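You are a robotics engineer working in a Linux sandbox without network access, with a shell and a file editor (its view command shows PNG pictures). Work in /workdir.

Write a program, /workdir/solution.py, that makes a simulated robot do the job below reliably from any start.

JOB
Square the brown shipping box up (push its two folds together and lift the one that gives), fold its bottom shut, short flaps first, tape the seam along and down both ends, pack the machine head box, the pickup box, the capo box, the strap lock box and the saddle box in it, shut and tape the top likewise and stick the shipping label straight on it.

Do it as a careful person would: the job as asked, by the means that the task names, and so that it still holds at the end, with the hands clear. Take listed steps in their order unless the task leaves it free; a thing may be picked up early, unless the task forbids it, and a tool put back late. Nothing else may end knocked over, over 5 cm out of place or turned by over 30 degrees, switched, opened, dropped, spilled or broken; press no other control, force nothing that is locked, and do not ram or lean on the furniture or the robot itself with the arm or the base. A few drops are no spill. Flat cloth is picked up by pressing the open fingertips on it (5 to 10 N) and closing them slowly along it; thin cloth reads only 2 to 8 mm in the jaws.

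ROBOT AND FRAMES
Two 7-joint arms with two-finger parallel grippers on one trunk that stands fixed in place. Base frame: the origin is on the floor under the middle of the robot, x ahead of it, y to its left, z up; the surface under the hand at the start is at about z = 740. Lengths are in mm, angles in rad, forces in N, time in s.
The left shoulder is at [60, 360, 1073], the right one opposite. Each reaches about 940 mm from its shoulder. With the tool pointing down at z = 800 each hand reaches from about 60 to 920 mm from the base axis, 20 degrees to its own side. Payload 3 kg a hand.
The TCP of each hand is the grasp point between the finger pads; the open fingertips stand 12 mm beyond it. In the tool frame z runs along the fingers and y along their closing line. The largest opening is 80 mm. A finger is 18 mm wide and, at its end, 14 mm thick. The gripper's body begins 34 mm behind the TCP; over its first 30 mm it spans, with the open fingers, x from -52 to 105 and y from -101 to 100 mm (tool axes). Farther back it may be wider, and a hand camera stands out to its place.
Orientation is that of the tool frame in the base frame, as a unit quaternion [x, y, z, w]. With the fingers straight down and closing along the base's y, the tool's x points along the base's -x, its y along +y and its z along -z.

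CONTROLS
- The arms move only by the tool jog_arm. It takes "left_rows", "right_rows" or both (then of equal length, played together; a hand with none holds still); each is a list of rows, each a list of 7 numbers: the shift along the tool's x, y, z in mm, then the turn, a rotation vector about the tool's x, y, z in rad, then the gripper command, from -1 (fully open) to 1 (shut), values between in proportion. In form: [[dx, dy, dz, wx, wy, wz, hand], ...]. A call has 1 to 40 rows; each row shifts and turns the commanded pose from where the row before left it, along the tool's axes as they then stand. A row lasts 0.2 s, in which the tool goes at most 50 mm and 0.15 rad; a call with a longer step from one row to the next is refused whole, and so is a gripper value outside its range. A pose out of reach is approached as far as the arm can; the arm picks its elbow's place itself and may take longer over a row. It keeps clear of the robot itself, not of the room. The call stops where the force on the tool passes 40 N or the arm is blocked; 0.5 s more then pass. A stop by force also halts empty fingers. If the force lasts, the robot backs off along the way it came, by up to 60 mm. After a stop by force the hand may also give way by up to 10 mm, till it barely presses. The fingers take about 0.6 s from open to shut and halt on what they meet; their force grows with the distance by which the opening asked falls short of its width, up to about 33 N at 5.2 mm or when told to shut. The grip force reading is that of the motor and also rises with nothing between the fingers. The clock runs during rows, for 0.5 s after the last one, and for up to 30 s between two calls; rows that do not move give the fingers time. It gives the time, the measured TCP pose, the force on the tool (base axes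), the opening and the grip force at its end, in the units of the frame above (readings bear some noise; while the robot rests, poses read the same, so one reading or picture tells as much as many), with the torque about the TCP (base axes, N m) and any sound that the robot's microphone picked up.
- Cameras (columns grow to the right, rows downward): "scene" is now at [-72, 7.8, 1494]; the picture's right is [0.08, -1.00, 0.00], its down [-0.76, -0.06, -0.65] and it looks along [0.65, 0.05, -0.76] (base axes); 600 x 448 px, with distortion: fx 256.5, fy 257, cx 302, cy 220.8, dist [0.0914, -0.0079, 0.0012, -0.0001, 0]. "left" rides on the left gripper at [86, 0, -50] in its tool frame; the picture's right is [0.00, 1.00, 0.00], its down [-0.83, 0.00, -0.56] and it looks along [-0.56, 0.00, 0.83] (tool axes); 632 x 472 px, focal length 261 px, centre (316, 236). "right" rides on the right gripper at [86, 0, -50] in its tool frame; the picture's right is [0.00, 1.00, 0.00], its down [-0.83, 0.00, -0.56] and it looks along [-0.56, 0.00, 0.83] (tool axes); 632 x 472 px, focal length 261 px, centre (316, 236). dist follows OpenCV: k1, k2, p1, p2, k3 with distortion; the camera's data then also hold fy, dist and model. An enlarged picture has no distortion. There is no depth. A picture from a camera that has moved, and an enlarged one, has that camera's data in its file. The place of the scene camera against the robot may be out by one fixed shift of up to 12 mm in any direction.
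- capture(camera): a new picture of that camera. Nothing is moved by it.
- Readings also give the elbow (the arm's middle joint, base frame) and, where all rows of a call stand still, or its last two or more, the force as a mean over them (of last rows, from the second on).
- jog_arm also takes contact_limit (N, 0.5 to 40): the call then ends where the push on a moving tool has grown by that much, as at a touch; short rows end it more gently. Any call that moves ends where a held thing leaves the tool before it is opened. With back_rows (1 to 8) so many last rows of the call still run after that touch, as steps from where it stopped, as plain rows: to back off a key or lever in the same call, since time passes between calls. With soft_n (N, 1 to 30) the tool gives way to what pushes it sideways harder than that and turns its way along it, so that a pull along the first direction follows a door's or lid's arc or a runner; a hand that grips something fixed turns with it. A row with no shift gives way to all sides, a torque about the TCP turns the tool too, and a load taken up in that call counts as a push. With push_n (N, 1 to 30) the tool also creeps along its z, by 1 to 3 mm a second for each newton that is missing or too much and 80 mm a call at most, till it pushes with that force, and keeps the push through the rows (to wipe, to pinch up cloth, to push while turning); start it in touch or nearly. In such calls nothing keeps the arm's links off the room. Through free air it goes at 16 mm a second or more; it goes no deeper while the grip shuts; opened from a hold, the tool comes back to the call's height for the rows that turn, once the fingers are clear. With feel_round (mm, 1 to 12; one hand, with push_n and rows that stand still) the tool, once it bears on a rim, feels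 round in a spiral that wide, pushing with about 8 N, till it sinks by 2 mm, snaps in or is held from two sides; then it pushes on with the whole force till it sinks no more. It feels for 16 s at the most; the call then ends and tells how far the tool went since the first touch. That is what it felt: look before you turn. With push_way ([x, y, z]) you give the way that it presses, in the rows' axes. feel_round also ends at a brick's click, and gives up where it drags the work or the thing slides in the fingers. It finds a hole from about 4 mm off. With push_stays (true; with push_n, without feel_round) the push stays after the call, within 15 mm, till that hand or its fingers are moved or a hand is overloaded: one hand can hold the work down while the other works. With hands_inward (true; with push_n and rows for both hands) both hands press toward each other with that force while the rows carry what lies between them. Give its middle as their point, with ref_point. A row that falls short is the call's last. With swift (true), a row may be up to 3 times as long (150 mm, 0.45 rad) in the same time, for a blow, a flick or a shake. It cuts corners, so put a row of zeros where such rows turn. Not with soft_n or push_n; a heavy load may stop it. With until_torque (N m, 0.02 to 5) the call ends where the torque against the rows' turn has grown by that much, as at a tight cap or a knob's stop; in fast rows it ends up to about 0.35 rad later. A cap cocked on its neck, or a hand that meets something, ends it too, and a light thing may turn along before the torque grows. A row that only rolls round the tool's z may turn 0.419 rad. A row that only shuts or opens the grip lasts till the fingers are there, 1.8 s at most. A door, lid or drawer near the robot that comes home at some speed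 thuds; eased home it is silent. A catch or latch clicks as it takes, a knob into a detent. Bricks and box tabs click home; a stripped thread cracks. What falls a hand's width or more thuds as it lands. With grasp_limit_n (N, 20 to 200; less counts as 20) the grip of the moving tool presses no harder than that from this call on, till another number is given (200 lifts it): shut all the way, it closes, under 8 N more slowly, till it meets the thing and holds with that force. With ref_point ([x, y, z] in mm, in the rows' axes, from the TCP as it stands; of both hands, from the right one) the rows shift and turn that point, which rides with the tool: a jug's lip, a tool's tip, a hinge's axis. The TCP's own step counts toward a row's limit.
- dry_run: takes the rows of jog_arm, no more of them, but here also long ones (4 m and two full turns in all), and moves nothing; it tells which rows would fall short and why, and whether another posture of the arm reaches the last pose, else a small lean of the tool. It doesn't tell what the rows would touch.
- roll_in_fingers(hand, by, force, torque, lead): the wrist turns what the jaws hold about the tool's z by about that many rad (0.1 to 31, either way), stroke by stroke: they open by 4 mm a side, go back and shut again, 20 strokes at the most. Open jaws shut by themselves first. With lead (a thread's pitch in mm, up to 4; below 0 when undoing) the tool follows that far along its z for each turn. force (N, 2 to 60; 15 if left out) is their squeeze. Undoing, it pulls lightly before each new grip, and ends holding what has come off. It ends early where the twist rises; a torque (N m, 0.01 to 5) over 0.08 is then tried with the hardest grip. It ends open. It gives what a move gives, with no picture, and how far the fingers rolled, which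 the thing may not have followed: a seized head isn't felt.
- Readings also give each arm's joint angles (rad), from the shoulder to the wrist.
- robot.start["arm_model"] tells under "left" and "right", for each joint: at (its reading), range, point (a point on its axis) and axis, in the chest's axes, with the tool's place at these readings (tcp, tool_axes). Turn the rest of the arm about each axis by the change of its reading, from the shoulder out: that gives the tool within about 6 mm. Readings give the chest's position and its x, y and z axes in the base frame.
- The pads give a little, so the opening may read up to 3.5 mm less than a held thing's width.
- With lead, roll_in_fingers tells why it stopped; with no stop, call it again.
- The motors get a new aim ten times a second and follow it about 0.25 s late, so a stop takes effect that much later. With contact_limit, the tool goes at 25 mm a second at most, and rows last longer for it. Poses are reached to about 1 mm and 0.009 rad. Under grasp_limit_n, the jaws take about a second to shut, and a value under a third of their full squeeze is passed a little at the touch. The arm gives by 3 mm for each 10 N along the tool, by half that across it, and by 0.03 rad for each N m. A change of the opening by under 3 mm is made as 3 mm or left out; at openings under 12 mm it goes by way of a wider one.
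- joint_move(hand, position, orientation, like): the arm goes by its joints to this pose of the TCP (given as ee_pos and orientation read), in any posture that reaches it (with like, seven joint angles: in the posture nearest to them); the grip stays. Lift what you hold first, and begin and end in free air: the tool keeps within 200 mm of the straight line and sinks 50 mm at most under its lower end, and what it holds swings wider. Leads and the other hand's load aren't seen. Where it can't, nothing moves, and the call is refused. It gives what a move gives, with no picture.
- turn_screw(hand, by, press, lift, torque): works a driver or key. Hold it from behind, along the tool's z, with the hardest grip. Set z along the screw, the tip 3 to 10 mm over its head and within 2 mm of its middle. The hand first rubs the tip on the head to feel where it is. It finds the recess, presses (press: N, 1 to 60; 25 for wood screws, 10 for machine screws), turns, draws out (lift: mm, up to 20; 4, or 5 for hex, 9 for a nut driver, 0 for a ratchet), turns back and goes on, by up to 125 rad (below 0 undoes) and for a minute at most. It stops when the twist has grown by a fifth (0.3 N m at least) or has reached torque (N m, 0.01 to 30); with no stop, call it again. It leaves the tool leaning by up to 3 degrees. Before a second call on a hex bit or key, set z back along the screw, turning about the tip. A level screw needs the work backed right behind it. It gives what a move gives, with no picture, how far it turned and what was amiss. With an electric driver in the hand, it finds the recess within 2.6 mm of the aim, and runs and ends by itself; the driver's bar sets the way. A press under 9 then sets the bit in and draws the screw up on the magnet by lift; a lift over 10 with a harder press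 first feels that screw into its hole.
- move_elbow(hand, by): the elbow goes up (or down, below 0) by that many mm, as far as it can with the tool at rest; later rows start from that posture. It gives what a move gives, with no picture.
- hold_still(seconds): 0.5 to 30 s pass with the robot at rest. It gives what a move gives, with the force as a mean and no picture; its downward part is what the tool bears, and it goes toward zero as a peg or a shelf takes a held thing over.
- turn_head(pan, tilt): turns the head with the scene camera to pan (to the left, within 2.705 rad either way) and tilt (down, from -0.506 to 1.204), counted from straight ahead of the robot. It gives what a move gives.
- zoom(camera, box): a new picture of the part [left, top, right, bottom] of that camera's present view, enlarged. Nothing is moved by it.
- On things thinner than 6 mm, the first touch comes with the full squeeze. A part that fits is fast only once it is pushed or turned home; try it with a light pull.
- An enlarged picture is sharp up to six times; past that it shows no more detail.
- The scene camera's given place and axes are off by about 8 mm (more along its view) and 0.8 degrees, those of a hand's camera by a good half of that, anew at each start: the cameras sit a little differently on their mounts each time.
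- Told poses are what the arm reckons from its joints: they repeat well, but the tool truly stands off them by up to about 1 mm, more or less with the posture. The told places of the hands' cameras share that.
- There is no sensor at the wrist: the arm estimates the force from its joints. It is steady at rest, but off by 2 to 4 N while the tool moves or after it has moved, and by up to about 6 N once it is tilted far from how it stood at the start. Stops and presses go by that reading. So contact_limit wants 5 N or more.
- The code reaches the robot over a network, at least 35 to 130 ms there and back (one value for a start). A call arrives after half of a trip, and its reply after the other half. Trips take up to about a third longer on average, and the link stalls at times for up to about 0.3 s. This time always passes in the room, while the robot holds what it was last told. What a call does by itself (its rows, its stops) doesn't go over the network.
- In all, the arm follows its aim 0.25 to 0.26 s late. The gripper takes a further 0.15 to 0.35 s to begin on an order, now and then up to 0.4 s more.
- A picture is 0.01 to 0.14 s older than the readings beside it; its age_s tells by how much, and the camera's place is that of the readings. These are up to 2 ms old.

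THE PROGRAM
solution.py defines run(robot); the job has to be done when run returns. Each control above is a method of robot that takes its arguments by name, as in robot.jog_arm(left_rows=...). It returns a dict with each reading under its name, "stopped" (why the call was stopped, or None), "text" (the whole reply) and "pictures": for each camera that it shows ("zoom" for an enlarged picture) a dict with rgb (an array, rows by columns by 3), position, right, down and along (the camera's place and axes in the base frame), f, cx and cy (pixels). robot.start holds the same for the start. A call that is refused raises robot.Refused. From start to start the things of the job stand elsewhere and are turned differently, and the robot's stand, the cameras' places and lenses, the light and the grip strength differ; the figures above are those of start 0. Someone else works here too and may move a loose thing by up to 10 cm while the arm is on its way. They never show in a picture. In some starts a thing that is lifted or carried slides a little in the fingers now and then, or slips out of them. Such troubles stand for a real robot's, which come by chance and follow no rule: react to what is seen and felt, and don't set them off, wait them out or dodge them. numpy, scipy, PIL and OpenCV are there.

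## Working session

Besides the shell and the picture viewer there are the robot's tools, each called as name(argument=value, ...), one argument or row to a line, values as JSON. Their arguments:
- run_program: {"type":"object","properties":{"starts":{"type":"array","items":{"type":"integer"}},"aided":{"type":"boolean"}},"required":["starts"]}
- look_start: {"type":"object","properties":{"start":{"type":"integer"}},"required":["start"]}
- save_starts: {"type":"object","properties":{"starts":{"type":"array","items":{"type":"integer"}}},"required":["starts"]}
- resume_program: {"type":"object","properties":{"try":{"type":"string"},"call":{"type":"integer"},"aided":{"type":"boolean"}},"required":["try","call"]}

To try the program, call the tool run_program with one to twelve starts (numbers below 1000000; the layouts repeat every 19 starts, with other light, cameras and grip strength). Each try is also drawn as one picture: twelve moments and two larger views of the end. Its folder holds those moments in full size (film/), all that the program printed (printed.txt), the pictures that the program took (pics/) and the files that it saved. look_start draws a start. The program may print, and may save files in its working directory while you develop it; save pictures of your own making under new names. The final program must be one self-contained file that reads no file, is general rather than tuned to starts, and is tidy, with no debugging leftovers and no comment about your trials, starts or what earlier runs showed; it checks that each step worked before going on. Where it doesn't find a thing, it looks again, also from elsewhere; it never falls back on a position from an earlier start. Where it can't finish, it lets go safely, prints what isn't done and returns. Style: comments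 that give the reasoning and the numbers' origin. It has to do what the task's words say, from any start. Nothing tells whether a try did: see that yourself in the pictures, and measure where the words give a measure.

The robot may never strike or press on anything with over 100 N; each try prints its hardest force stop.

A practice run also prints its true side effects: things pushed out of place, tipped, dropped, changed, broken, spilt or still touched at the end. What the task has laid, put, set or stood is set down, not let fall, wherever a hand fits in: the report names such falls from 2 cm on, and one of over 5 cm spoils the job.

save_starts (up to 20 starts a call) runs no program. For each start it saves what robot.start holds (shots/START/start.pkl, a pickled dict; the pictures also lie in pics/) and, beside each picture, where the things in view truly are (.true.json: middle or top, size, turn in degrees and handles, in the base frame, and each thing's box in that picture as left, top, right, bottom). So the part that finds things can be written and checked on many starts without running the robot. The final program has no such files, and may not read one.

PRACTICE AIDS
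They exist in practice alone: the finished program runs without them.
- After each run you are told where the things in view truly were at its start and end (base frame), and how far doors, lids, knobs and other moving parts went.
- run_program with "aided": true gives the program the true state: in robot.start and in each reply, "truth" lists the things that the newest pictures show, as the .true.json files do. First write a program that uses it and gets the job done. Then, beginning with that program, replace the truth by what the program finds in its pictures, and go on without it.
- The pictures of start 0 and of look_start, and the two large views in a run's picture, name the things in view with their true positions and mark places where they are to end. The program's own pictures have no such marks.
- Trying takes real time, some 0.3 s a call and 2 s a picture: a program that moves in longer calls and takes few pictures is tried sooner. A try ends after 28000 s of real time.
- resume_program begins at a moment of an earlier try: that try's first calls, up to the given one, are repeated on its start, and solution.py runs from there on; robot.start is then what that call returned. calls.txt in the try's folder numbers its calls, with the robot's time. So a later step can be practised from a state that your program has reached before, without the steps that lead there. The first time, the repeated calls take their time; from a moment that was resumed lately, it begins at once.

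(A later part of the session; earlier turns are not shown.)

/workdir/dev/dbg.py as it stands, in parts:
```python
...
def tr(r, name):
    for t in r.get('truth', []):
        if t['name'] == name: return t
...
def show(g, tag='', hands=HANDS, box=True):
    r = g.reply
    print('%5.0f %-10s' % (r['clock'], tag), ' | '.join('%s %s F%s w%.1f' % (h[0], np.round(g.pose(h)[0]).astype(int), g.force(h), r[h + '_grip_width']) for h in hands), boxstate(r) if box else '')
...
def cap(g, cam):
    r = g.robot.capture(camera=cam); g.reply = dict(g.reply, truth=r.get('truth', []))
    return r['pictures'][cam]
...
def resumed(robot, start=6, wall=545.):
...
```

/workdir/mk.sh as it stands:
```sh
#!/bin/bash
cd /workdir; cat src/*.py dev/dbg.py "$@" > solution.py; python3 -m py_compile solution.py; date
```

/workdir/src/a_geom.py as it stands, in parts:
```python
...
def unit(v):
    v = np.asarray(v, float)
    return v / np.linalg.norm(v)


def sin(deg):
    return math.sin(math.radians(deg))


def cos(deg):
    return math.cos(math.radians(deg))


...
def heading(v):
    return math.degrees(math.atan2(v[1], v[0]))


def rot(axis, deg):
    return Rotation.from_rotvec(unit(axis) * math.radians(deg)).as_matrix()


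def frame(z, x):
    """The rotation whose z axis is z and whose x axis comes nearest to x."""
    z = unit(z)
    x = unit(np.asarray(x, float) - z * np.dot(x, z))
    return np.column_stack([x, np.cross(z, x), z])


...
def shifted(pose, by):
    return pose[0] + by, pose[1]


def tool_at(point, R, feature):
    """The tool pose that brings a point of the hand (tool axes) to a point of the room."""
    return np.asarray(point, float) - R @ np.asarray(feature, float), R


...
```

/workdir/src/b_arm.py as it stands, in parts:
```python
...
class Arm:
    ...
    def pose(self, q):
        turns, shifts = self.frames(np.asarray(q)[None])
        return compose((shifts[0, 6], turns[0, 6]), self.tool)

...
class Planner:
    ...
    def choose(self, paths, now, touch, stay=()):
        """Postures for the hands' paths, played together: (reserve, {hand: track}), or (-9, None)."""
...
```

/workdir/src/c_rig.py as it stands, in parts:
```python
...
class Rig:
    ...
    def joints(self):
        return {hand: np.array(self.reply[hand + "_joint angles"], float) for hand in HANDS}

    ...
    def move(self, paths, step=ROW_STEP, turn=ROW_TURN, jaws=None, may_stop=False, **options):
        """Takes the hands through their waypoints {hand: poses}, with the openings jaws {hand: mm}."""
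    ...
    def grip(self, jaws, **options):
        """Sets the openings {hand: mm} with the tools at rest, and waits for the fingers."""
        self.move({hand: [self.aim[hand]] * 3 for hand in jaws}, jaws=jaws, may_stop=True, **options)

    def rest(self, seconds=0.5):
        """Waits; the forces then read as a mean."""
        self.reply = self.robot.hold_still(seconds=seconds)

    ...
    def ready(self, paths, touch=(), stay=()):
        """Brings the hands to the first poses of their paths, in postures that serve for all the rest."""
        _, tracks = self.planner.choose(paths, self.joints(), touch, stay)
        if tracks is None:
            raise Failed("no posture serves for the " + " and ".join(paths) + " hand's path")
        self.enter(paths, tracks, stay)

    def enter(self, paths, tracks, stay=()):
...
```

```bash
cd /workdir; cat dev/dbg.py dev/e11.py
```

```text
# ---- development helpers
import json, time
np.set_printoptions(precision=1, suppress=True, linewidth=170)
def tr(r, name):
    for t in r.get('truth', []):
        if t['name'] == name: return t
def boxstate(r):
    out = []
    for t in r.get('truth', []):
        n = t['name']
        if n == 'brown shipping box': out.append('BOX %s y%s t%s' % (t['centre'], t['yaw'], t['tilt']))
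        elif n.startswith('brown shipping box ') and 'now' in t and 'back wall' not in n and abs(t['now']) > 2.5: out.append(''.join(w[0] for w in n.split()[3:]) + ':%g' % t['now'])
    return ' '.join(sorted(out))
def show(g, tag='', hands=HANDS, box=True):
    r = g.reply
    print('%5.0f %-10s' % (r['clock'], tag), ' | '.join('%s %s F%s w%.1f' % (h[0], np.round(g.pose(h)[0]).astype(int), g.force(h), r[h + '_grip_width']) for h in hands), boxstate(r) if box else '')
class Spy:
    """prints what the replies say beyond the readings"""
    def __init__(s, robot): s.robot = robot; s.start = robot.start; s.Refused = robot.Refused; s.n = 0
    def __getattr__(s, name):
        f = getattr(s.robot, name)
        def call(**kw):
            try: r = f(**kw)
            except s.Refused as e:
                print('   REFUSED', name, str(e)[:300]); raise
            s.n += 1; s.last = r
            if 'clock' in r:
                extra = [l for l in r['text'].split('\n') if not (l.split(':')[0] in r and l.startswith(('left', 'right', 'clock', 'chest', 'head', 'stops so far')))]
                if extra: print('   NOTE #%d' % s.n, name, extra)
                if name == 'joint_move':
                    d = np.abs(np.array(r[kw['hand'] + '_joint angles']) - kw['like']).max()
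                    if d > 0.08: print('   posture off by %.2f' % d)
            return r
        return call
def cap(g, cam):
    r = g.robot.capture(camera=cam); g.reply = dict(g.reply, truth=r.get('truth', []))
    return r['pictures'][cam]
def project0(pic, P):
    d = np.atleast_2d(np.asarray(P, float)) - pic['position']
    z = d @ pic['along']; x = d @ pic['right'] / z; y = d @ pic['down'] / z
    k = 1 + (x*x + y*y) * pic['dist'][0] if pic.get('dist') is not None else 1
    return np.column_stack([pic['cx'] + pic['f'] * x * k, pic['cy'] + pic.get('fy', pic['f']) * y * k])
def zoom_at(g, cam, pic, P, half):
    u, v = project0(pic, P)[0]; H, W = pic['rgb'].shape[:2]
    u = np.clip(u, half, W - half); v = np.clip(v, half * .75, H - half * .75)
    return g.robot.zoom(camera=cam, box=[int(b) for b in (u - half, v - half * .75, u + half, v + half * .75)])['pictures']['zoom']
def eye_pose(eye, target, up):
    a = unit(np.asarray(target, float) - eye)
    R = frame(a, up) @ frame([-0.56, 0, 0.83], X).T
    return tool_at(eye, R, [86., 0, -50])
def room_from_truth(g, things):
    for t in things:
        if 'size' in t and 'centre' in t and 'shipping box' not in t['name'].replace('shipping box leaflet', ''):
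            g.room.things[t['name']] = ((np.array(t['centre'], float), rot(Z, t['yaw'])), np.array(t['size']) / 2.)
import pickle, os
def resumed(robot, start=6, wall=545.):
    s0 = pickle.load(open('/workdir/shots/%d/start.pkl' % start, 'rb'))
    sp = Spy(robot); sp.start = dict(robot.start)
    for k in ('arm_model', 'chest position'): sp.start.setdefault(k, s0[k])
    g = Rig(sp); g.room.wall = (np.array([0, wall, 0]), -Y)
    for h in HANDS:
        if robot.start[h + '_finger_force'] > 8: g.jaws[h] = 0
    room_from_truth(g, json.load(open('/workdir/shots/%d/pics/000_scene.true.json' % start))['things'])
    return g
def look(g, hand, eye, target, ups=(X, -X, Y, -Y), half=None):
    best = None
    for up in ups:
        a = unit(np.asarray(target, float) - eye)
        if abs(a @ up) > 0.95: continue
        pose = eye_pose(np.asarray(eye, float), target, up)
        spare, tracks = g.planner.choose({hand: [pose]}, g.joints(), None)
        if tracks is not None:
            w = spare - 0.2 * np.abs(tracks[hand][0] - g.joints()[hand]).sum()
            if best is None or w > best[0]: best = (w, pose, tracks)
    if best is None: print('no view', eye); return
    g.enter({hand: [best[1]]}, best[2]); pic = cap(g, hand)
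    if half: return zoom_at(g, hand, pic, target, half)
    return pic
def why(g, paths, touch=(), stay=()):
    P = g.planner; now = g.joints()
    dense, legs = densify({h: [p[0]] + list(p) for h, p in paths.items()}, 30, 0.12)
    best = {}
    for h in paths:
        arm = P.arms[h]; Q = now[h][None] if h in stay else arm.postures(dense[h][0], now[h], P.rng)
        if not len(Q): print('   why', h, 'first pose unreachable'); continue
        T, res = arm.follow(Q, dense[h])
        cl = np.array([P.clearance(h, t, touch).min() for t in T])
        for i in np.argsort(-np.minimum(res, cl / ARM_GAP - 1))[:2]:
            t = T[i]; c, r, link = arm.balls(t, touch is None); k = int(np.argmin(P.clearance(h, t, touch)))
            parts = {'top': (c[k, :, 2] - g.room.top - r)[link >= 2].min(), 'wall': ((c[k] - g.room.wall[0]) @ g.room.wall[1] - r)[link >= 2].min()}
            for n, (pose, half) in g.room.things.items():
                out = np.abs(local(pose, c[k])) - half; gp = np.linalg.norm(np.maximum(out, 0), axis=-1) + np.minimum(out.max(-1), 0) - r
                gp = gp[(link >= 2) & ((link < 7) | (n not in (touch or ())))]; parts[n] = gp.min()
            n = min(parts, key=parts.get); m = np.minimum(t - arm.low, arm.high - t); j = np.unravel_index(m.argmin(), m.shape)
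            print('   why', h, 'reserve %.1f (joint %d margin %.2f at wp %d) clearance %.0f at wp %d, nearest %s %.0f' % (res[i], j[1] + 1, m.min(), legs[j[0]] - 1, cl[i], legs[k] - 1, n, parts[n]), np.round(t[0], 1))
            best.setdefault(h, t)
    n = len(legs); pair = [best.get(h, np.tile(now[h], (n, 1))) for h in HANDS]
    m = P.mutual(*pair, False); print('   why mutual %.0f at wp %d' % (m.min(), legs[int(m.argmin())] - 1))
_ready = Rig.ready
def ready_why(g, paths, touch=(), stay=()):
    try: _ready(g, paths, touch, stay)
    except Failed as e:
        if 'no posture' in str(e): why(g, paths, touch, stay)
        raise
Rig.ready = ready_why
ROLLER = np.array([-188.5, -33, -4])
GUNLOAD = [(-188, -33, -4, 30), (-83, 26, -4, 60), (-140, -10, -4, 35), (50, 0, -4, 20), (95, 0, -4, 20)]
def boxpose(g, top=1013):
    cap(g, 'scene')
    a, b = (np.array(tr(g.reply, 'brown shipping box %s bottom flap' % k)['pivot']) for k in ('front', 'back'))
    M = (a + b) / 2 * [1, 1, 0]; ax = np.array(tr(g.reply, 'brown shipping box front bottom flap')['axis']) * [1, 1, 0]
    u = unit(ax) * np.sign(ax[0]); v = np.cross(Z, u)
    g.room.things['carton'] = ((M + (740 + top) / 2 * Z, frame(Z, u)), np.array([119, 90, (top - 740) / 2])); print('box', M, heading(u)); return M, u, v
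def run(robot):
    g = resumed(robot); M, u, v = boxpose(g)
    def push(o, half, zh, a, r, lam, out=0, cam=1, side=0):
        d = cos(a) * Z - sin(a) * o; n = cos(a) * o + sin(a) * Z
        R = frame(-sin(lam) * o - cos(lam) * Z, cam * (Z * sin(lam) - o * cos(lam)))
        edge = 9 if R[:, 0] @ n < 0 else -9
        return tool_at(M + half * o + zh * Z + r * d + (3.6 + out) * n + side * u, R, [edge, 0, 12])
    P = lambda seq: {h: [s[h] for s in seq] for h in HANDS}
    B = lambda a, out=0: {h: push(o, 86, 927, a, np.interp(a, [0, 90], [62, 50]), 35, out, -1) for h, o in (('left', v), ('right', -v))}
    g.ready(P([B(0, 50)] + [B(a) for a in range(0, 91, 10)]), touch=['carton'])
    g.move(P([B(0, 5)]), jaws={'left': 0, 'right': 0})
    for a in range(5, 96, 5):
        g.move(P([B(a)]), step=5)
        if a in (10, 20, 30, 45, 60, 90, 95): g.rest(); show(g, 'long %d' % a)
    cap(g, 'scene')
    g.move(P([B(a) for a in range(90, 29, -5)] + [B(30, 60)])); g.rest(); M, u, v = boxpose(g, 990); show(g, 'back')
    H = np.array([456, -237, 769.]); ax = rot(Z, 2) @ X
    grasp = (H + 45 * ax - 4 * Z, frame(-Z, -ax))
    path = [shifted(grasp, 80 * Z), grasp, shifted(grasp, 250 * Z)]
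    g.ready({'right': path}, touch=['red tape gun'])
    g.move({'right': path[1:2]}, jaws={'right': 50}); g.grip({'right': 0}); g.move({'right': path[2:]}, step=25); show(g, 'gun', box=False)
    hold = lambda h: (M - 45 * u + (930.6 + 12 + h) * Z, frame(-Z, -u))
    g.ready({'left': [hold(110), hold(0)]}, touch=['carton'])
    g.move({'left': [hold(70)]}, jaws={'left': 80})
    for h in (30, 5, 0, -3, -6): g.move({'left': [hold(h)]}, step=10); g.rest(); show(g, 'hold %d' % h, ['left'])
    boxpose(g)
```

resume_program(
  try="025_start6",
  call=125,
  aided=true,
)

```text
start 6: the program crashed; ended at 213 s after 1 calls; force stops 0; side effects: none; picture: runs/026_start6/film.png
truly, at the start (base frame, mm): brown shipping box middle [535.0, 171.0, 742.0], turned -90.0 degrees; machine head box middle [726.0, 376.0, 759.0], turned -90.0 degrees; brown shipping box inside top [490.0, 171.0, 829.0], turned -90.0 degrees; pickup box middle [411.0, 440.0, 758.0], turned -83.0 degrees; capo box middle [594.0, 447.0, 754.0], turned -87.0 degrees; strap lock box middle [798.0, 248.0, 755.0], turned -62.0 degrees; saddle box middle [821.0, 36.0, 752.0], turned -68.0 degrees; shipping label middle [680.0, -380.0, 815.0], turned -90.0 degrees; brown shipping box back wall middle [535.0, -1.0, 752.0], turned to 178.0 degrees (shut 90.0, open 0.0); red tape gun middle [548.0, -216.0, 769.0], turned 2.0 degrees; brown shipping box back bottom flap middle [441.0, -1.0, 752.0], turned to 0.0 degrees (shut 90.0, open 0.0); brown shipping box back top flap middle [629.0, -1.0, 752.0], turned to 0.0 degrees (shut 90.0, open 0.0); brown shipping box left bottom flap middle [445.0, 200.0, 749.0], turned to 0.0 degrees (shut 90.0, open 0.0); brown shipping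 box front bottom flap middle [441.0, 171.0, 742.0], turned to 0.0 degrees (shut 90.0, open 0.0); brown shipping box left wall middle [535.0, 200.0, 749.0], turned to 2.0 degrees (shut 90.0, open 0.0); brown shipping box front top flap middle [629.0, 171.0, 742.0], turned to 0.0 degrees (shut 90.0, open 0.0)
truly, at the end (base frame, mm): brown shipping box middle [519.0, -25.0, 877.0], turned -1.0 degrees; machine head box middle [726.0, 376.0, 759.0], turned -90.0 degrees; brown shipping box inside top [521.0, 63.0, 922.0], turned -1.0 degrees; pickup box middle [411.0, 440.0, 758.0], turned -83.0 degrees; capo box middle [594.0, 447.0, 754.0], turned -87.0 degrees; strap lock box middle [798.0, 248.0, 755.0], turned -62.0 degrees; shipping label middle [680.0, -380.0, 815.0], turned -90.0 degrees; brown shipping box left bottom flap middle [449.0, 64.0, 928.0], turned to 85.6 degrees (shut 90.0, open 0.0); brown shipping box left wall middle [405.0, 66.0, 877.0], turned to 89.3 degrees (shut 90.0, open 0.0); brown shipping box front bottom flap middle [520.0, -6.0, 968.0], turned to 24.8 degrees (shut 90.0, open 0.0); brown shipping box back bottom flap middle [525.0, 151.0, 972.0], turned to -0.3 degrees (shut 90.0, open 0.0); brown shipping box right bottom flap middle [596.0, 62.0, 930.0], turned to 82.8 degrees (shut 90.0, open 0.0); brown shipping box left top flap middle [405.0, 66.0, 787.0], turned to -1.0 degrees (shut 90.0, open 0.0); brown shipping box back wall middle [525.0, 151.0, 877.0], turned to 90.7 degrees (shut 90.0, open 0.0); brown shipping box right wall middle [639.0, 60.0, 877.0], turned to 89.3 degrees (shut 90.0, open 0.0); brown shipping box front top flap middle [519.0, -24.0, 783.0], turned to 0.8 degrees (shut 90.0, open 0.0)
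truly, parts that move: brown shipping box back wall turns from 90 (shut) to 0 (open) degrees: 178 at the start, 90 to 178 on the way, 90.7 at the end; brown shipping box back bottom flap turns from 90 (shut) to 0 (open) degrees: 0 at the start, -0.3 to 0 on the way, -0.3 at the end; brown shipping box back top flap turns from 90 (shut) to 0 (open) degrees: 0 at the start, 0 to 1.2 on the way, 0.5 at the end; brown shipping box left bottom flap turns from 90 (shut) to 0 (open) degrees: 0 at the start, 0 to 90 on the way, 85.6 at the end; brown shipping box front bottom flap turns from 90 (shut) to 0 (open) degrees: 0 at the start, -0.4 to 56.7 on the way, 24.8 at the end; brown shipping box left wall turns from 90 (shut) to 0 (open) degrees: 2 at the start, 2 to 90 on the way, 89.3 at the end; brown shipping box front top flap turns from 90 (shut) to 0 (open) degrees: 0 at the start, 0 to 0.8 on the way, 0.8 at the end; brown shipping box right bottom flap turns from 90 (shut) to 0 (open) degrees: 51 at the start, 51 to 89.8 on the way, 82.8 at the end
box [522.  63.   0.] -1.1457628381751033
   why left reserve 3.0 (joint 4 margin 0.60 at wp 0) clearance 2 at wp 10, nearest carton 2 [ 1.2 -0.1 -1.   2.4  0.7  0.8 -1.9]
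   why left reserve 3.1 (joint 4 margin 0.61 at wp 0) clearance 2 at wp 10, nearest carton 2 [ 0.9 -0.1 -0.8  2.4  0.7  0.9 -2. ]
   why right reserve 0.6 (joint 1 margin 0.19 at wp 10) clearance 2 at wp 10, nearest carton 2 [ 2.  -0.5 -1.5  2.4  0.2  0.5 -1.3]
   why right reserve 0.2 (joint 1 margin 0.14 at wp 10) clearance 2 at wp 10, nearest carton 2 [ 2.  -0.4 -1.5  2.4  0.4  0.5 -1.5]
   why mutual 32 at wp 10
Traceback (most recent call last):
  File "solution.py", line 596, in run
    g.ready(P([B(0, 50)] + [B(a) for a in range(0, 91, 10)]), touch=['carton'])
    ~~~~~~~^^^^^^^^^^^^^^^^^^^^^^^^^^^^^^^^^^^^^^^^^^^^^^^^^^^^^^^^^^^^^^^^^^^^
  File "solution.py", line 574, in ready_why
    try: _ready(g, paths, touch, stay)
         ~~~~~~^^^^^^^^^^^^^^^^^^^^^^^
  File "solution.py", line 460, in ready
    raise Failed("no posture serves for the " + " and ".join(paths) + " hand's path")
<run_path>.Failed: no posture serves for the left and right hand's path
```

View /workdir/start0/pics/000_scene.png

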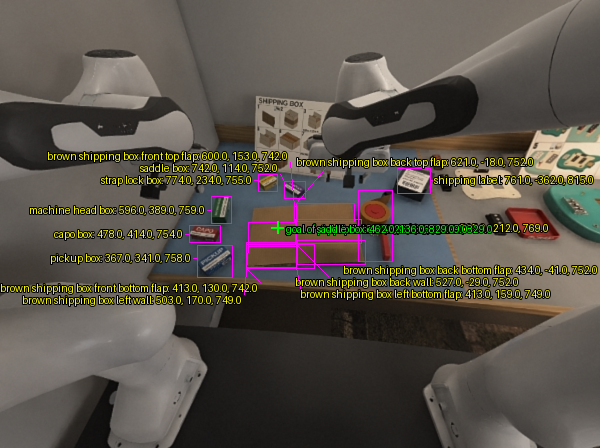

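```bash
cd /workdir; python3 - <<'E'
s=open('dev/e11.py').read()
s=s.replace("""    g.ready(P([B(0, 50)] + [B(a) for a in range(0, 91, 10)]), touch=['carton'])
""","""    keep = g.room.things['carton']; g.room.things['carton'] = ((M + 835 * Z, frame(Z, u)), np.array([119, 90, 95]))
    paths = P([B(0, 50)] + [B(a) for a in range(0, 91, 10)])
    _, tracks = g.planner.choose(paths, g.joints(), ['carton']); g.room.things['carton'] = keep
    g.enter(paths, tracks)
""")
open('dev/e11.py','w').write(s)
E
./mk.sh dev/e11.py
```

```text
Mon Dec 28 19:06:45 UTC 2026
```

resume_program(
  try="025_start6",
  call=125,
  aided=true,
)

```text
start 6: the program crashed; ended at 267 s after 42 calls; force stops 1, the hardest at 40 N; side effects: post gun is still touched; picture: runs/027_start6/film.png
truly, at the start (base frame, mm): brown shipping box middle [535.0, 171.0, 742.0], turned -90.0 degrees; machine head box middle [726.0, 376.0, 759.0], turned -90.0 degrees; brown shipping box inside top [490.0, 171.0, 829.0], turned -90.0 degrees; pickup box middle [411.0, 440.0, 758.0], turned -83.0 degrees; capo box middle [594.0, 447.0, 754.0], turned -87.0 degrees; strap lock box middle [798.0, 248.0, 755.0], turned -62.0 degrees; saddle box middle [821.0, 36.0, 752.0], turned -68.0 degrees; shipping label middle [680.0, -380.0, 815.0], turned -90.0 degrees; brown shipping box back wall middle [535.0, -1.0, 752.0], turned to 178.0 degrees (shut 90.0, open 0.0); red tape gun middle [548.0, -216.0, 769.0], turned 2.0 degrees; brown shipping box back bottom flap middle [441.0, -1.0, 752.0], turned to 0.0 degrees (shut 90.0, open 0.0); brown shipping box back top flap middle [629.0, -1.0, 752.0], turned to 0.0 degrees (shut 90.0, open 0.0); brown shipping box left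 bottom flap middle [445.0, 200.0, 749.0], turned to 0.0 degrees (shut 90.0, open 0.0); brown shipping box front bottom flap middle [441.0, 171.0, 742.0], turned to 0.0 degrees (shut 90.0, open 0.0); brown shipping box left wall middle [535.0, 200.0, 749.0], turned to 2.0 degrees (shut 90.0, open 0.0); brown shipping box front top flap middle [629.0, 171.0, 742.0], turned to 0.0 degrees (shut 90.0, open 0.0)
truly, at the end (base frame, mm): brown shipping box middle [555.0, -129.0, 877.0], turned 0.0 degrees; machine head box middle [726.0, 376.0, 759.0], turned -90.0 degrees; brown shipping box inside top [556.0, -41.0, 922.0], turned 0.0 degrees; pickup box middle [411.0, 440.0, 758.0], turned -83.0 degrees; capo box middle [594.0, 447.0, 754.0], turned -87.0 degrees; strap lock box middle [798.0, 248.0, 755.0], turned -62.0 degrees; saddle box middle [821.0, 36.0, 752.0], turned -68.0 degrees; red tape gun middle [548.0, -218.0, 769.0], turned 1.0 degrees; brown shipping box front top flap middle [555.0, -128.0, 783.0], turned to 0.9 degrees (shut 90.0, open 0.0); brown shipping box back bottom flap middle [561.0, 46.0, 972.0], turned to 1.1 degrees (shut 90.0, open 0.0); brown shipping box back wall middle [561.0, 47.0, 877.0], turned to 91.6 degrees (shut 90.0, open 0.0); brown shipping box left top flap middle [441.0, -40.0, 787.0], turned to -1.0 degrees (shut 90.0, open 0.0); brown shipping box front bottom flap middle [556.0, -110.0, 968.0], turned to 25.7 degrees (shut 90.0, open 0.0); brown shipping box left wall middle [441.0, -40.0, 877.0], turned to 88.4 degrees (shut 90.0, open 0.0); brown shipping box left bottom flap middle [485.0, -42.0, 926.0], turned to 87.5 degrees (shut 90.0, open 0.0); label feeder middle [706.0, -380.0, 777.0], turned -90.0 degrees
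truly, parts that move: brown shipping box back wall turns from 90 (shut) to 0 (open) degrees: 178 at the start, 90.7 to 178 on the way, 91.6 at the end; brown shipping box back bottom flap turns from 90 (shut) to 0 (open) degrees: 0 at the start, -0.3 to 14.7 on the way, 1.1 at the end; brown shipping box back top flap turns from 90 (shut) to 0 (open) degrees: 0 at the start, -0.5 to 1.5 on the way, 1.5 at the end; brown shipping box left bottom flap turns from 90 (shut) to 0 (open) degrees: 0 at the start, 0 to 89.1 on the way, 87.5 at the end; brown shipping box front bottom flap turns from 90 (shut) to 0 (open) degrees: 0 at the start, 0 to 71.9 on the way, 25.7 at the end; brown shipping box left wall turns from 90 (shut) to 0 (open) degrees: 2 at the start, 2 to 89.3 on the way, 88.4 at the end; brown shipping box front top flap turns from 90 (shut) to 0 (open) degrees: 0 at the start, 0 to 1.6 on the way, 0.9 at the end; brown shipping box right bottom flap turns from 90 (shut) to 0 (open) degrees: 82.8 at the start, 81.2 to 88.3 on the way, 81.2 at the end
box [522.  63.   0.] -1.1457628381751033
   posture off by 0.18
  234 long 10    l [525 156 992] F[1.1 2.1 0.5] w0.0 | r [520 -30 992] F[ 0.8 -0.7  0.9] w0.0 BOX [519.0, -31.0, 877.0] y-1.0 t87 fbf:24.2 lbf:85.5 lw:89.3 rbf:82.6 rw:89.3
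  237 long 20    l [524 148 989] F[1.4 5.8 1.1] w0.0 | r [521 -22 989] F[ 0.2 -5.   2.5] w0.0 BOX [519.0, -34.0, 877.0] y-1.0 t90 bbf:10.3 fbf:26.9 lbf:85.9 lw:89.2 rbf:83.1 rw:89.2
  240 long 30    l [524 139 984] F[0.7 6.7 1. ] w0.0 | r [521 -13 984] F[-0.1 -5.3 -0.1] w0.0 BOX [519.0, -41.0, 877.0] y-1.0 t90 bbf:12.2 fbf:41.8 lbf:87.6 lw:89.1 rbf:85.6 rw:89.1
  244 long 45    l [524 129 974] F[ 0.  10.   2.2] w0.0 | r [521  -2 975] F[-0.4 -7.   4. ] w0.0 BOX [519.0, -51.0, 877.0] y-1.0 t90 bbf:14.6 fbf:58.8 lbf:88.6 lw:88.8 rbf:87.3 rw:88.8
  248 long 60    l [523 103 972] F[-0.5  2.1 -0.2] w0.0 | r [521  22 972] F[-0.2 -0.6  1. ] w0.0 BOX [519.0, -89.0, 877.0] y1.0 t90 fbf:32.3 lbf:87.6 lw:88.5 rbf:83.4 rw:88.5
  254 long 90    l [523 100 946] F[0.7 6.4 1.3] w0.0 | r [522  26 950] F[-0.2 -4.9 12.4] w0.0 BOX [519.0, -92.0, 877.0] y1.0 t90 bbf:2.6 fbf:44.7 lbf:88.4 lw:88.4 rbf:85.4 rw:88.4
  256 long 95    l [523 100 941] F[0.6 5.7 1.2] w0.0 | r [522  26 947] F[ 1.5 -5.1 15.4] w0.0 BOX [519.0, -92.0, 877.0] y1.0 t90 bbf:2.6 fbf:50.5 lbf:88.6 lw:88.4 rbf:86.1 rw:88.4
box [521. -21.   0.] -1.1457628381751033
  261 back       l [ 525  189 1013] F[0.  0.5 1.1] w0.0 | r [ 520  -63 1014] F[-0.2  0.4  1.3] w0.0 BOX [517.0, -109.0, 877.0] y-1.0 t90 fbf:26.8 lbf:87.6 lw:88.4 rbf:81.6 rw:88.4
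   NOTE #42 jog_arm ['stopped in row 2 (right hand): the force on the tool passed its limit at 40 N (the readings are from after the stop); the commanded pose is now the measured one']
Traceback (most recent call last):
  File "solution.py", line 610, in run
    g.move({'right': path[1:2]}, jaws={'right': 50}); g.grip({'right': 0}); g.move({'right': path[2:]}, step=25); show(g, 'gun', box=False)
    ~~~~~~^^^^^^^^^^^^^^^^^^^^^^^^^^^^^^^^^^^^^^^^^^
  File "solution.py", line 416, in move
    raise Failed(stopped)
<run_path>.Failed: stopped in row 2 (right hand): the force on the tool passed its limit at 40 N (the readings are from after the stop); the commanded pose is now the measured one
```

```bash
cd /workdir; cat dev/e10.py; tail -n 32 runs/025_start6/calls.txt | cut -c1-150; cat runs/025_start6/printed.txt | cut -c1-220; cat dev/e7.py
```

```text
def run(robot):
    g = resumed(robot); cap(g, 'scene')
    a, b = (np.array(tr(g.reply, 'brown shipping box %s bottom flap' % k)['pivot']) for k in ('front', 'back')); print(a, b)
    M = (a + b) / 2 * [1, 1, 0]; v = Y; u = X
    g.room.things['carton'] = ((M + 850 * Z, np.eye(3)), np.array([119, 90, 110]))
    def push(o, half, zh, a, r, lam, out=0, cam=1, side=0):
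        d = cos(a) * Z - sin(a) * o; n = cos(a) * o + sin(a) * Z
        R = frame(-sin(lam) * o - cos(lam) * Z, cam * (Z * sin(lam) - o * cos(lam)))
        edge = 9 if R[:, 0] @ n < 0 else -9
        return tool_at(M + half * o + zh * Z + r * d + (3.6 + out) * n + side * u, R, [edge, 0, 12])
    hold = lambda h, s=-8: tool_at(M - s * v + (927.1 + h) * Z, frame(-sin(20) * v - cos(20) * Z, -v), [-9, 0, 12])
    def A(a, back=0):
        o = -v; d = cos(a) * Z - sin(a) * o; n = cos(a) * o + sin(a) * Z
        R = frame(cos(15) * u - sin(15) * d, -d)
        return M + 86 * o + 927 * Z + 55 * d + 1.8 * n - 102 * u - back * R[:, 2], R
    v = unit((b - a) * [1, 1, 0]); u = np.cross(v, Z)
    L = [hold(150, -5), hold(60, -5), hold(0, -5)] + [hold(0, -5)] * 5
    R = [A(0, 50)] * 3 + [A(a) for a in (0, 20, 40, 58)] + [A(50, 50)]
    g.ready({'left': L, 'right': R}, touch=['carton'])
    g.move({'left': L[1:2], 'right': R[1:2]}, jaws={'left': 80, 'right': 40}); show(g, 'over')
    for h in (0, -3): g.move({'left': [hold(h, -5)]}, step=10); g.rest(); show(g, 'hold %d' % h, ['left'])
    g.move({'right': [A(0)]}, step=15); g.grip({'right': 0}); cap(g, 'scene'); show(g, 'gripped')
    for a in (20, 40, 58): g.move({'right': [A(a - 10), A(a)]}, step=10, turn=0.06); g.rest(); show(g, 'A %d' % a); print(100 * np.array(g.reply['right_torque']))
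    cap(g, 'scene')
    g.move({'right': [A(45), A(35)]}); g.grip({'right': 25}); g.move({'right': [A(35, 50)]}); g.rest(); show(g, 'A back')
    g.move({'left': [hold(150, -5)]}, step=20); g.rest(3); cap(g, 'scene'); show(g, 'H up')
    a, b = (np.array(tr(g.reply, 'brown shipping box %s bottom flap' % k)['pivot']) for k in ('front', 'back')); print(a, b)
    M = (a + b) / 2 * [1, 1, 0]
    P = lambda seq: {h: [s[h] for s in seq] for h in HANDS}
    B = lambda a, out=0: {h: push(o, 86, 927, a, np.interp(a, [0, 90], [62, 50]), 35, out, -1) for h, o in (('left', v), ('right', -v))}
    g.ready(P([B(0, 30)] + [B(a) for a in range(0, 91, 10)]), touch=['carton'])
    g.move(P([B(0, 5)]), jaws={'left': 0, 'right': 0})
    for a in range(5, 96, 5):
        g.move(P([B(a)]), step=5)
        if a in (10, 20, 30, 45, 60, 75, 90, 95): g.rest(); show(g, 'long %d' % a)
    cap(g, 'scene')
    g.move(P([B(a) for a in range(90, 19, -5)] + [B(20, 40)])); g.rest(); cap(g, 'scene'); show(g, 'back')
96 170.9 s jog_arm
97 171.0 s capture
98 171.1 s capture
99 173.1 s joint_move
100 176.2 s joint_move
101 179.2 s joint_move
102 181.1 s joint_move
103 183.0 s joint_move
104 184.5 s jog_arm
105 186.2 s jog_arm
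106 187.3 s hold_still
107 188.1 s jog_arm
108 189.2 s hold_still
109 190.9 s jog_arm
110 192.4 s jog_arm
111 192.5 s capture
112 194.9 s jog_arm
113 195.9 s hold_still
114 197.7 s jog_arm
115 198.8 s hold_still
116 200.6 s jog_arm
117 201.7 s hold_still
118 201.7 s capture
119 203.1 s jog_arm
120 204.7 s jog_arm
121 206.1 s jog_arm
122 207.1 s hold_still
123 209.3 s jog_arm
124 212.9 s hold_still
125 212.9 s capture
126 219.2 s joint_move
127 221.6 s joint_move
[531. -29. 928.] [540. 147. 928.]
   posture off by 1.66
  184 over       l [ 535   59 1002] F[-0.8  0.5 -0.5] w79.9 | r [381 -21 994] F[ 0.5 -0.2 -3.3] w40.3 BOX [531.0, -29.0, 877.0] y0.0 t90 lbf:50.8 lw:87.1 rbf:51 rw:87.1
  187 hold 0     l [537  59 944] F[0.7 0.9 5.2] w79.5 BOX [520.0, -28.0, 877.0] y0.0 t90 lbf:87.5 lw:87.8 rbf:86.6 rw:87.8
  189 hold -3    l [536  60 941] F[0.6 1.  6.1] w79.5 BOX [520.0, -28.0, 877.0] y0.0 t90 lbf:89.6 lw:87.8 rbf:89.3 rw:87.8
  192 gripped    l [536  59 941] F[0.3 0.5 5.7] w79.5 | r [429 -23 982] F[ 0.2  1.7 -2.9] w3.3 BOX [520.0, -25.0, 877.0] y-1.0 t90 lbf:89.8 lw:89.2 rbf:89.6 rw:89.2
  196 A 20       l [536  59 941] F[1.2 0.  5.8] w79.5 | r [430  -4 980] F[ 1.  -0.2 -1.5] w3.6 BOX [520.0, -24.0, 877.0] y-2.0 t90 fbf:18.1 lbf:89.8 lw:89.9 rbf:89.5 rw:89.9
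[ 32. -71.  16.]
  199 A 40       l [536  59 941] F[0.7 0.1 5.7] w79.5 | r [430  12 971] F[ 0.5  1.2 -1.3] w3.3 BOX [520.0, -24.0, 877.0] y-2.0 t90 fbf:38.3 lbf:89.8 lw:89.9 rbf:89.6 rw:89.9
[ 21. -53.   2.]
  202 A 58       l [536  59 941] F[ 0.8 -0.1  5.7] w79.9 | r [431  25 958] F[ 1.6  1.7 -0.5] w3.3 BOX [520.0, -24.0, 877.0] y-2.0 t90 fbf:56.7 lbf:89.8 lw:90 rbf:89.5 rw:90
[ 14. -28.   6.]
  207 A back     l [536  59 941] F[0.4 0.5 5.6] w79.5 | r [382  18 983] F[ 0.8  0.9 -4.7] w25.4 BOX [520.0, -25.0, 877.0] y-1.0 t90 fbf:27.7 lbf:89.9 lw:89.4 rbf:89.7 rw:89.4
  213 H up       l [ 535   60 1092] F[0.  0.9 0.3] w79.9 | r [383  18 983] F[ 1.1  0.1 -4.1] w25.4 BOX [519.0, -25.0, 877.0] y-1.0 t90 fbf:24.8 lbf:85.6 lw:89.3 rbf:82.8 rw:89.3
[519. -25. 928.] [525. 151. 928.]
   NOTE #30 joint_move ['stopped (right hand): the force on the tool passed its limit at 45 N (the readings are from after the stop); the commanded pose is now the measured one']
   posture off by 0.12
Traceback (most recent call last):
  File "solution.py", line 609, in run
    g.ready(P([B(0, 30)] + [B(a) for a in range(0, 91, 10)]), touch=['carton'])
    ~~~~~~~^^^^^^^^^^^^^^^^^^^^^^^^^^^^^^^^^^^^^^^^^^^^^^^^^^^^^^^^^^^^^^^^^^^^
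  File "solution.py", line 574, in ready_why
    try: _ready(g, paths, touch, stay)
         ~~~~~~^^^^^^^^^^^^^^^^^^^^^^^
  File "solution.py", line 461, in ready
    self.enter(paths, tracks, stay)
    ~~~~~~~~~~^^^^^^^^^^^^^^^^^^^^^
  File "solution.py", line 471, in enter
    self.swing(hand, tracks[hand][0], paths[hand][0])
    ~~~~~~~~~~^^^^^^^^^^^^^^^^^^^^^^^^^^^^^^^^^^^^^^^
  File "solution.py", line 445, in swing
    raise Failed(self.reply["stopped"])
<run_path>.Failed: stopped (right hand): the force on the tool passed its limit at 45 N (the readings are from after the stop); the commanded pose is now the measured one
def run(robot):
    g = resumed(robot); del g.room.things['red tape gun']
    ROLLER = np.array([-188.5, -33, -4])
    g.planner.arms['right'].load = [(-188, -33, -4, 30), (-83, 26, -4, 60), (-140, -10, -4, 35), (50, 0, -4, 20), (95, 0, -4, 20)]
    t, n = -X, -Z
    def gun(x, y, h, nu):
        gx = cos(nu) * n + sin(nu) * t; gy = -cos(nu) * t + sin(nu) * n
        return tool_at([x, y, 754 + 12 + h], np.column_stack([-gx, gy, np.cross(-gx, gy)]), ROLLER)
    path = [gun(640, -60, 60, 35), gun(640, -60, 0, 35), gun(520, 200, 0, 0)]
    g.ready({'right': path})
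    sc = cap(g, 'scene')
    def st(tag, pic=False):
        g.rest(); show(g, tag, ['right'], False); print('     T', np.round(np.array(g.reply['right_torque']) * 100), 'roller', place(g.pose('right'), ROLLER))
        if pic: zoom_at(g, 'scene', sc, place(g.pose('right'), ROLLER) + [30, 0, 0], 45)
    for y, nu, h0, x0, x1 in ((-60, 35, 0, 640, 540), (10, 43, 0, 660, 560), (180, 20, -2, 570, 440), (180, -30, -2, 570, 440), (70, 0, 0, 450, 600)):
        g.move({'right': [gun(x0, y, 60, nu), gun(x0, y, 5, nu)]})
        g.move({'right': [gun(x0, y, h0 - 7, nu)]}, step=4); g.rest(2); st('down %d' % nu)
        g.move({'right': [gun(x1, y, h0 - 7, nu)]}, step=8); st('along')
        g.move({'right': [gun(x1, y, 50, nu)]}, step=8); st('up', True)
    p = cap(g, 'scene'); zoom_at(g, 'scene', p, [560, -20, 760], 60)
```

View /workdir/runs/027_start6/film.png

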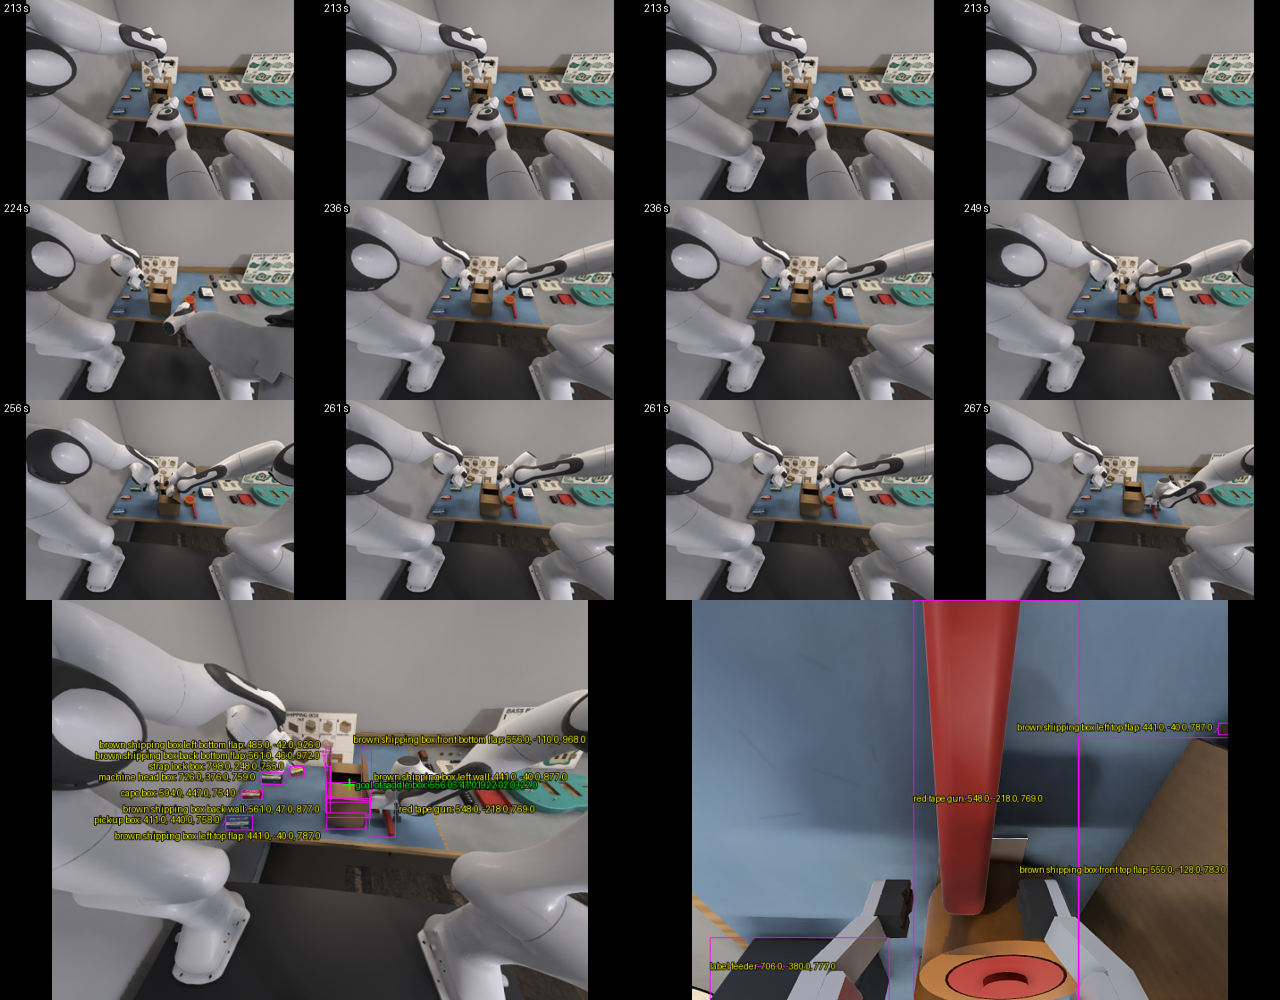

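```bash
cd /workdir
cat > dev/common.py <<'E'
ROLLER = np.array([-188.5, -33, -4])
GUNLOAD = [(-188, -33, -4, 30), (-83, 26, -4, 60), (-140, -10, -4, 35), (50, 0, -4, 20), (95, 0, -4, 20)]
def boxpose(g, top=1013):
    cap(g, 'scene')
    a, b = (np.array(tr(g.reply, 'brown shipping box %s bottom flap' % k)['pivot']) for k in ('front', 'back'))
    M = (a + b) / 2 * [1, 1, 0]; ax = np.array(tr(g.reply, 'brown shipping box front bottom flap')['axis']) * [1, 1, 0]
    u = unit(ax) * np.sign(ax[0]); v = np.cross(Z, u)
    carton(g, M, u, top); print('box', M, heading(u)); return M, u, v
def carton(g, M, u, top):
    g.room.things['carton'] = ((M + (740 + top) / 2 * Z, frame(Z, u)), np.array([119, 90, (top - 740) / 2]))
def gunpose(p, u, beta):
    """roller centre at p, travel -u; beta = nose ahead of the handle"""
    t, n = -u, -Z
    gx = cos(beta) * n + sin(beta) * t; gy = -cos(beta) * t + sin(beta) * n
    return tool_at(p, np.column_stack([-gx, gy, np.cross(-gx, gy)]), ROLLER)
E
cat > dev/e12.py <<'E'
def run(robot):
    g = resumed(robot); M, u, v = boxpose(g)
    R0 = g.pose('right'); hinge = M - 86 * v + 927 * Z
    def A(a, back=0):
        T = rot(u, -(a - 58)); p, R = hinge + T @ (R0[0] - hinge), T @ R0[1]
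        return p - back * R[:, 2], R
    g.move({'left': [shifted(g.aim['left'], 130 * Z)]}, step=25)
    def B(vv, h): return (M + 35 * u + (vv - 40) * v + (927 + h + 12) * Z, frame(-Z, -u))
    arc = [B(86 + 3.6 * cos(a) - 72 * sin(a), 72 * cos(a) + 3.6 * sin(a)) for a in (0, 10, 20, 30, 43)]
    path = [B(98, 110), B(98, 72)] + arc + [B(40, 4)]
    carton(g, M, u, 950)
    g.ready({'left': path}, touch=['carton'])
    g.move({'left': path[1:2]}, step=20)
    for p in arc: g.move({'left': [p]}, step=6); g.rest(); show(g, 'B')
    g.move({'left': [B(40, 30)]}, step=6); g.rest(); show(g, 'B 30')
    g.grip({'right': 12}); g.move({'right': [A(58, 50)]}, step=15); g.rest(); show(g, 'A free')
    for h in (10, 3.6, 0, -3): g.move({'left': [B(40, h)]}, step=6); g.rest(); show(g, 'hold %d' % h, ['left'])
    M, u, v = boxpose(g, 932)
    H = np.array([456, -237, 769.]); ax = rot(Z, 2) @ X
    grasp = (H + 45 * ax - 4 * Z, frame(-Z, -ax))
    path = [shifted(grasp, 80 * Z), grasp, shifted(grasp, 250 * Z)]
    g.grip({'right': 50})
    g.ready({'right': path}, touch=['red tape gun'])
    g.move({'right': path[1:2]}); g.grip({'right': 0}); g.move({'right': path[2:]}, step=25); show(g, 'gun', box=False)
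    boxpose(g)
E
./mk.sh dev/common.py dev/e12.py
```

```text
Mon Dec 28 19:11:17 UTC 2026
```

resume_program(
  try="025_start6",
  call=118,
  aided=true,
)

```text
start 6: the program ran to its end; ended at 250 s after 37 calls; force stops 0; side effects: post carton back bottom is still touched; post carton front bottom is still touched; post gun is still touched; picture: runs/028_start6/film.png
truly, at the start (base frame, mm): brown shipping box middle [535.0, 171.0, 742.0], turned -90.0 degrees; machine head box middle [726.0, 376.0, 759.0], turned -90.0 degrees; brown shipping box inside top [490.0, 171.0, 829.0], turned -90.0 degrees; pickup box middle [411.0, 440.0, 758.0], turned -83.0 degrees; capo box middle [594.0, 447.0, 754.0], turned -87.0 degrees; strap lock box middle [798.0, 248.0, 755.0], turned -62.0 degrees; saddle box middle [821.0, 36.0, 752.0], turned -68.0 degrees; shipping label middle [680.0, -380.0, 815.0], turned -90.0 degrees; brown shipping box back wall middle [535.0, -1.0, 752.0], turned to 178.0 degrees (shut 90.0, open 0.0); red tape gun middle [548.0, -216.0, 769.0], turned 2.0 degrees; brown shipping box back bottom flap middle [441.0, -1.0, 752.0], turned to 0.0 degrees (shut 90.0, open 0.0); brown shipping box back top flap middle [629.0, -1.0, 752.0], turned to 0.0 degrees (shut 90.0, open 0.0); brown shipping box left bottom flap middle [445.0, 200.0, 749.0], turned to 0.0 degrees (shut 90.0, open 0.0); brown shipping box front bottom flap middle [441.0, 171.0, 742.0], turned to 0.0 degrees (shut 90.0, open 0.0); brown shipping box left wall middle [535.0, 200.0, 749.0], turned to 2.0 degrees (shut 90.0, open 0.0); brown shipping box front top flap middle [629.0, 171.0, 742.0], turned to 0.0 degrees (shut 90.0, open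 0.0)
truly, at the end (base frame, mm): brown shipping box middle [518.0, -29.0, 877.0], turned -4.0 degrees; machine head box middle [726.0, 376.0, 759.0], turned -90.0 degrees; brown shipping box inside top [524.0, 59.0, 922.0], turned -4.0 degrees; pickup box middle [411.0, 440.0, 758.0], turned -83.0 degrees; capo box middle [594.0, 447.0, 754.0], turned -87.0 degrees; strap lock box middle [798.0, 248.0, 755.0], turned -62.0 degrees; shipping label middle [680.0, -380.0, 815.0], turned -90.0 degrees; brown shipping box right bottom flap middle [597.0, 54.0, 924.0], turned to 89.7 degrees (shut 90.0, open 0.0); brown shipping box back bottom flap middle [527.0, 103.0, 928.0], turned to 90.0 degrees (shut 90.0, open 0.0); brown shipping box front bottom flap middle [521.0, 15.0, 928.0], turned to 90.0 degrees (shut 90.0, open 0.0); red tape gun middle [547.0, -217.0, 1002.0], turned 2.0 degrees; brown shipping box right wall middle [641.0, 51.0, 877.0], turned to 90.2 degrees (shut 90.0, open 0.0); brown shipping box left bottom flap middle [451.0, 64.0, 924.0], turned to 89.7 degrees (shut 90.0, open 0.0); brown shipping box back wall middle [530.0, 146.0, 877.0], turned to 89.8 degrees (shut 90.0, open 0.0); brown shipping box left wall middle [407.0, 67.0, 877.0], turned to 90.2 degrees (shut 90.0, open 0.0); brown shipping box back top flap middle [530.0, 146.0, 783.0], turned to 0.8 degrees (shut 90.0, open 0.0)
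truly, parts that move: brown shipping box back wall turns from 90 (shut) to 0 (open) degrees: 178 at the start, 89.7 to 178 on the way, 89.8 at the end; brown shipping box back bottom flap turns from 90 (shut) to 0 (open) degrees: 0 at the start, -0.3 to 90 on the way, 90 at the end; brown shipping box back top flap turns from 90 (shut) to 0 (open) degrees: 0 at the start, 0 to 1.2 on the way, 0.8 at the end; brown shipping box left bottom flap turns from 90 (shut) to 0 (open) degrees: 0 at the start, 0 to 89.8 on the way, 89.7 at the end; brown shipping box front bottom flap turns from 90 (shut) to 0 (open) degrees: 0 at the start, -0.4 to 90 on the way, 90 at the end; brown shipping box left wall turns from 90 (shut) to 0 (open) degrees: 2 at the start, 2 to 90.3 on the way, 90.2 at the end; brown shipping box front top flap turns from 90 (shut) to 0 (open) degrees: 0 at the start, 0 to 0 on the way, 0 at the end; brown shipping box right bottom flap turns from 90 (shut) to 0 (open) degrees: 51 at the start, 51 to 89.7 on the way, 89.7 at the end
box [522.5  63.5   0. ] -1.7183580016554572
  209 B          l [ 559  112 1012] F[-0.4 -0.2  0.2] w79.9 | r [431  24 958] F[ 0.6  0.1 -3.1] w3.3 BOX [520.0, -26.0, 878.0] y-2.0 t90 fbf:57.1 lbf:87.8 lw:89.9 rbf:87.8 rw:89.9
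  212 B          l [ 559  100 1011] F[0.4 3.1 0.9] w79.9 | r [431  23 958] F[-0.7 -2.3 -3.9] w3.3 BOX [520.0, -27.0, 878.0] y-3.0 t90 bbf:6.1 fbf:57.3 lbf:87.8 lw:89.9 rbf:87.8 rw:89.9
  214 B          l [ 559   88 1009] F[0.8 4.6 2.9] w79.9 | r [431  23 957] F[-1.1 -4.3 -3.8] w3.3 BOX [519.0, -29.0, 877.0] y-4.0 t90 bbf:13.9 fbf:57.4 lbf:87.8 lw:90 rbf:87.9 rw:90
  216 B          l [ 558   76 1005] F[2.1 3.9 5.3] w79.9 | r [431  22 957] F[-1.  -4.5 -4. ] w3.3 BOX [519.0, -30.0, 877.0] y-4.0 t90 bbf:23.4 fbf:57.5 lbf:87.7 lw:90.2 rbf:88 rw:90.2
  218 B          l [557  63 997] F[0.7 3.1 5.1] w79.9 | r [431  23 957] F[-0.1 -3.2 -4. ] w3.3 BOX [519.0, -30.0, 877.0] y-4.0 t90 bbf:36.9 fbf:57.5 lbf:87.6 lw:90.3 rbf:88 rw:90.3
  221 B 30       l [558  61 976] F[-0.7  0.  12.1] w79.9 | r [431  24 957] F[ 0.4 -2.  -4.1] w3.3 BOX [519.0, -29.0, 877.0] y-4.0 t90 bbf:52.3 fbf:57.8 lbf:87.7 lw:90.2 rbf:88 rw:90.2
  225 A free     l [558  61 974] F[ 2.6 -1.9  9.9] w79.9 | r [383  38 964] F[ 0.7  0.3 -3.9] w12.2 BOX [518.0, -29.0, 877.0] y-4.0 t90 bbf:53.2 fbf:58.6 lbf:87.8 lw:90.2 rbf:88.1 rw:90.2
  228 hold 10    l [558  61 957] F[ 0.2 -0.8 14.7] w79.5 BOX [518.0, -29.0, 877.0] y-4.0 t90 bbf:70.8 fbf:74 lbf:88.8 lw:90.2 rbf:88.9 rw:90.2
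  230 hold 3     l [558  62 950] F[ 0.  -0.7 14.1] w79.2 BOX [518.0, -29.0, 877.0] y-4.0 t90 bbf:79.8 fbf:81.6 lbf:89.2 lw:90.2 rbf:89.3 rw:90.2
  231 hold 0     l [558  61 946] F[-0.1 -1.3 12.8] w79.2 BOX [518.0, -29.0, 877.0] y-4.0 t90 bbf:84.7 fbf:85.6 lbf:89.5 lw:90.2 rbf:89.5 rw:90.2
  233 hold -3    l [558  61 943] F[ 0.5 -1.1 13. ] w78.5 BOX [518.0, -29.0, 877.0] y-4.0 t90 bbf:89.1 fbf:89.3 lbf:89.7 lw:90.2 rbf:89.7 rw:90.2
box [524.  59.   0.] -4.004172940709388
  250 gun        l [558  61 942] F[ 0.4  0.1 10.3] w78.9 | r [ 500 -236 1015] F[ 0.8  0.2 -4.9] w22.1 
box [524.   58.5   0. ] -4.004172940709388
```

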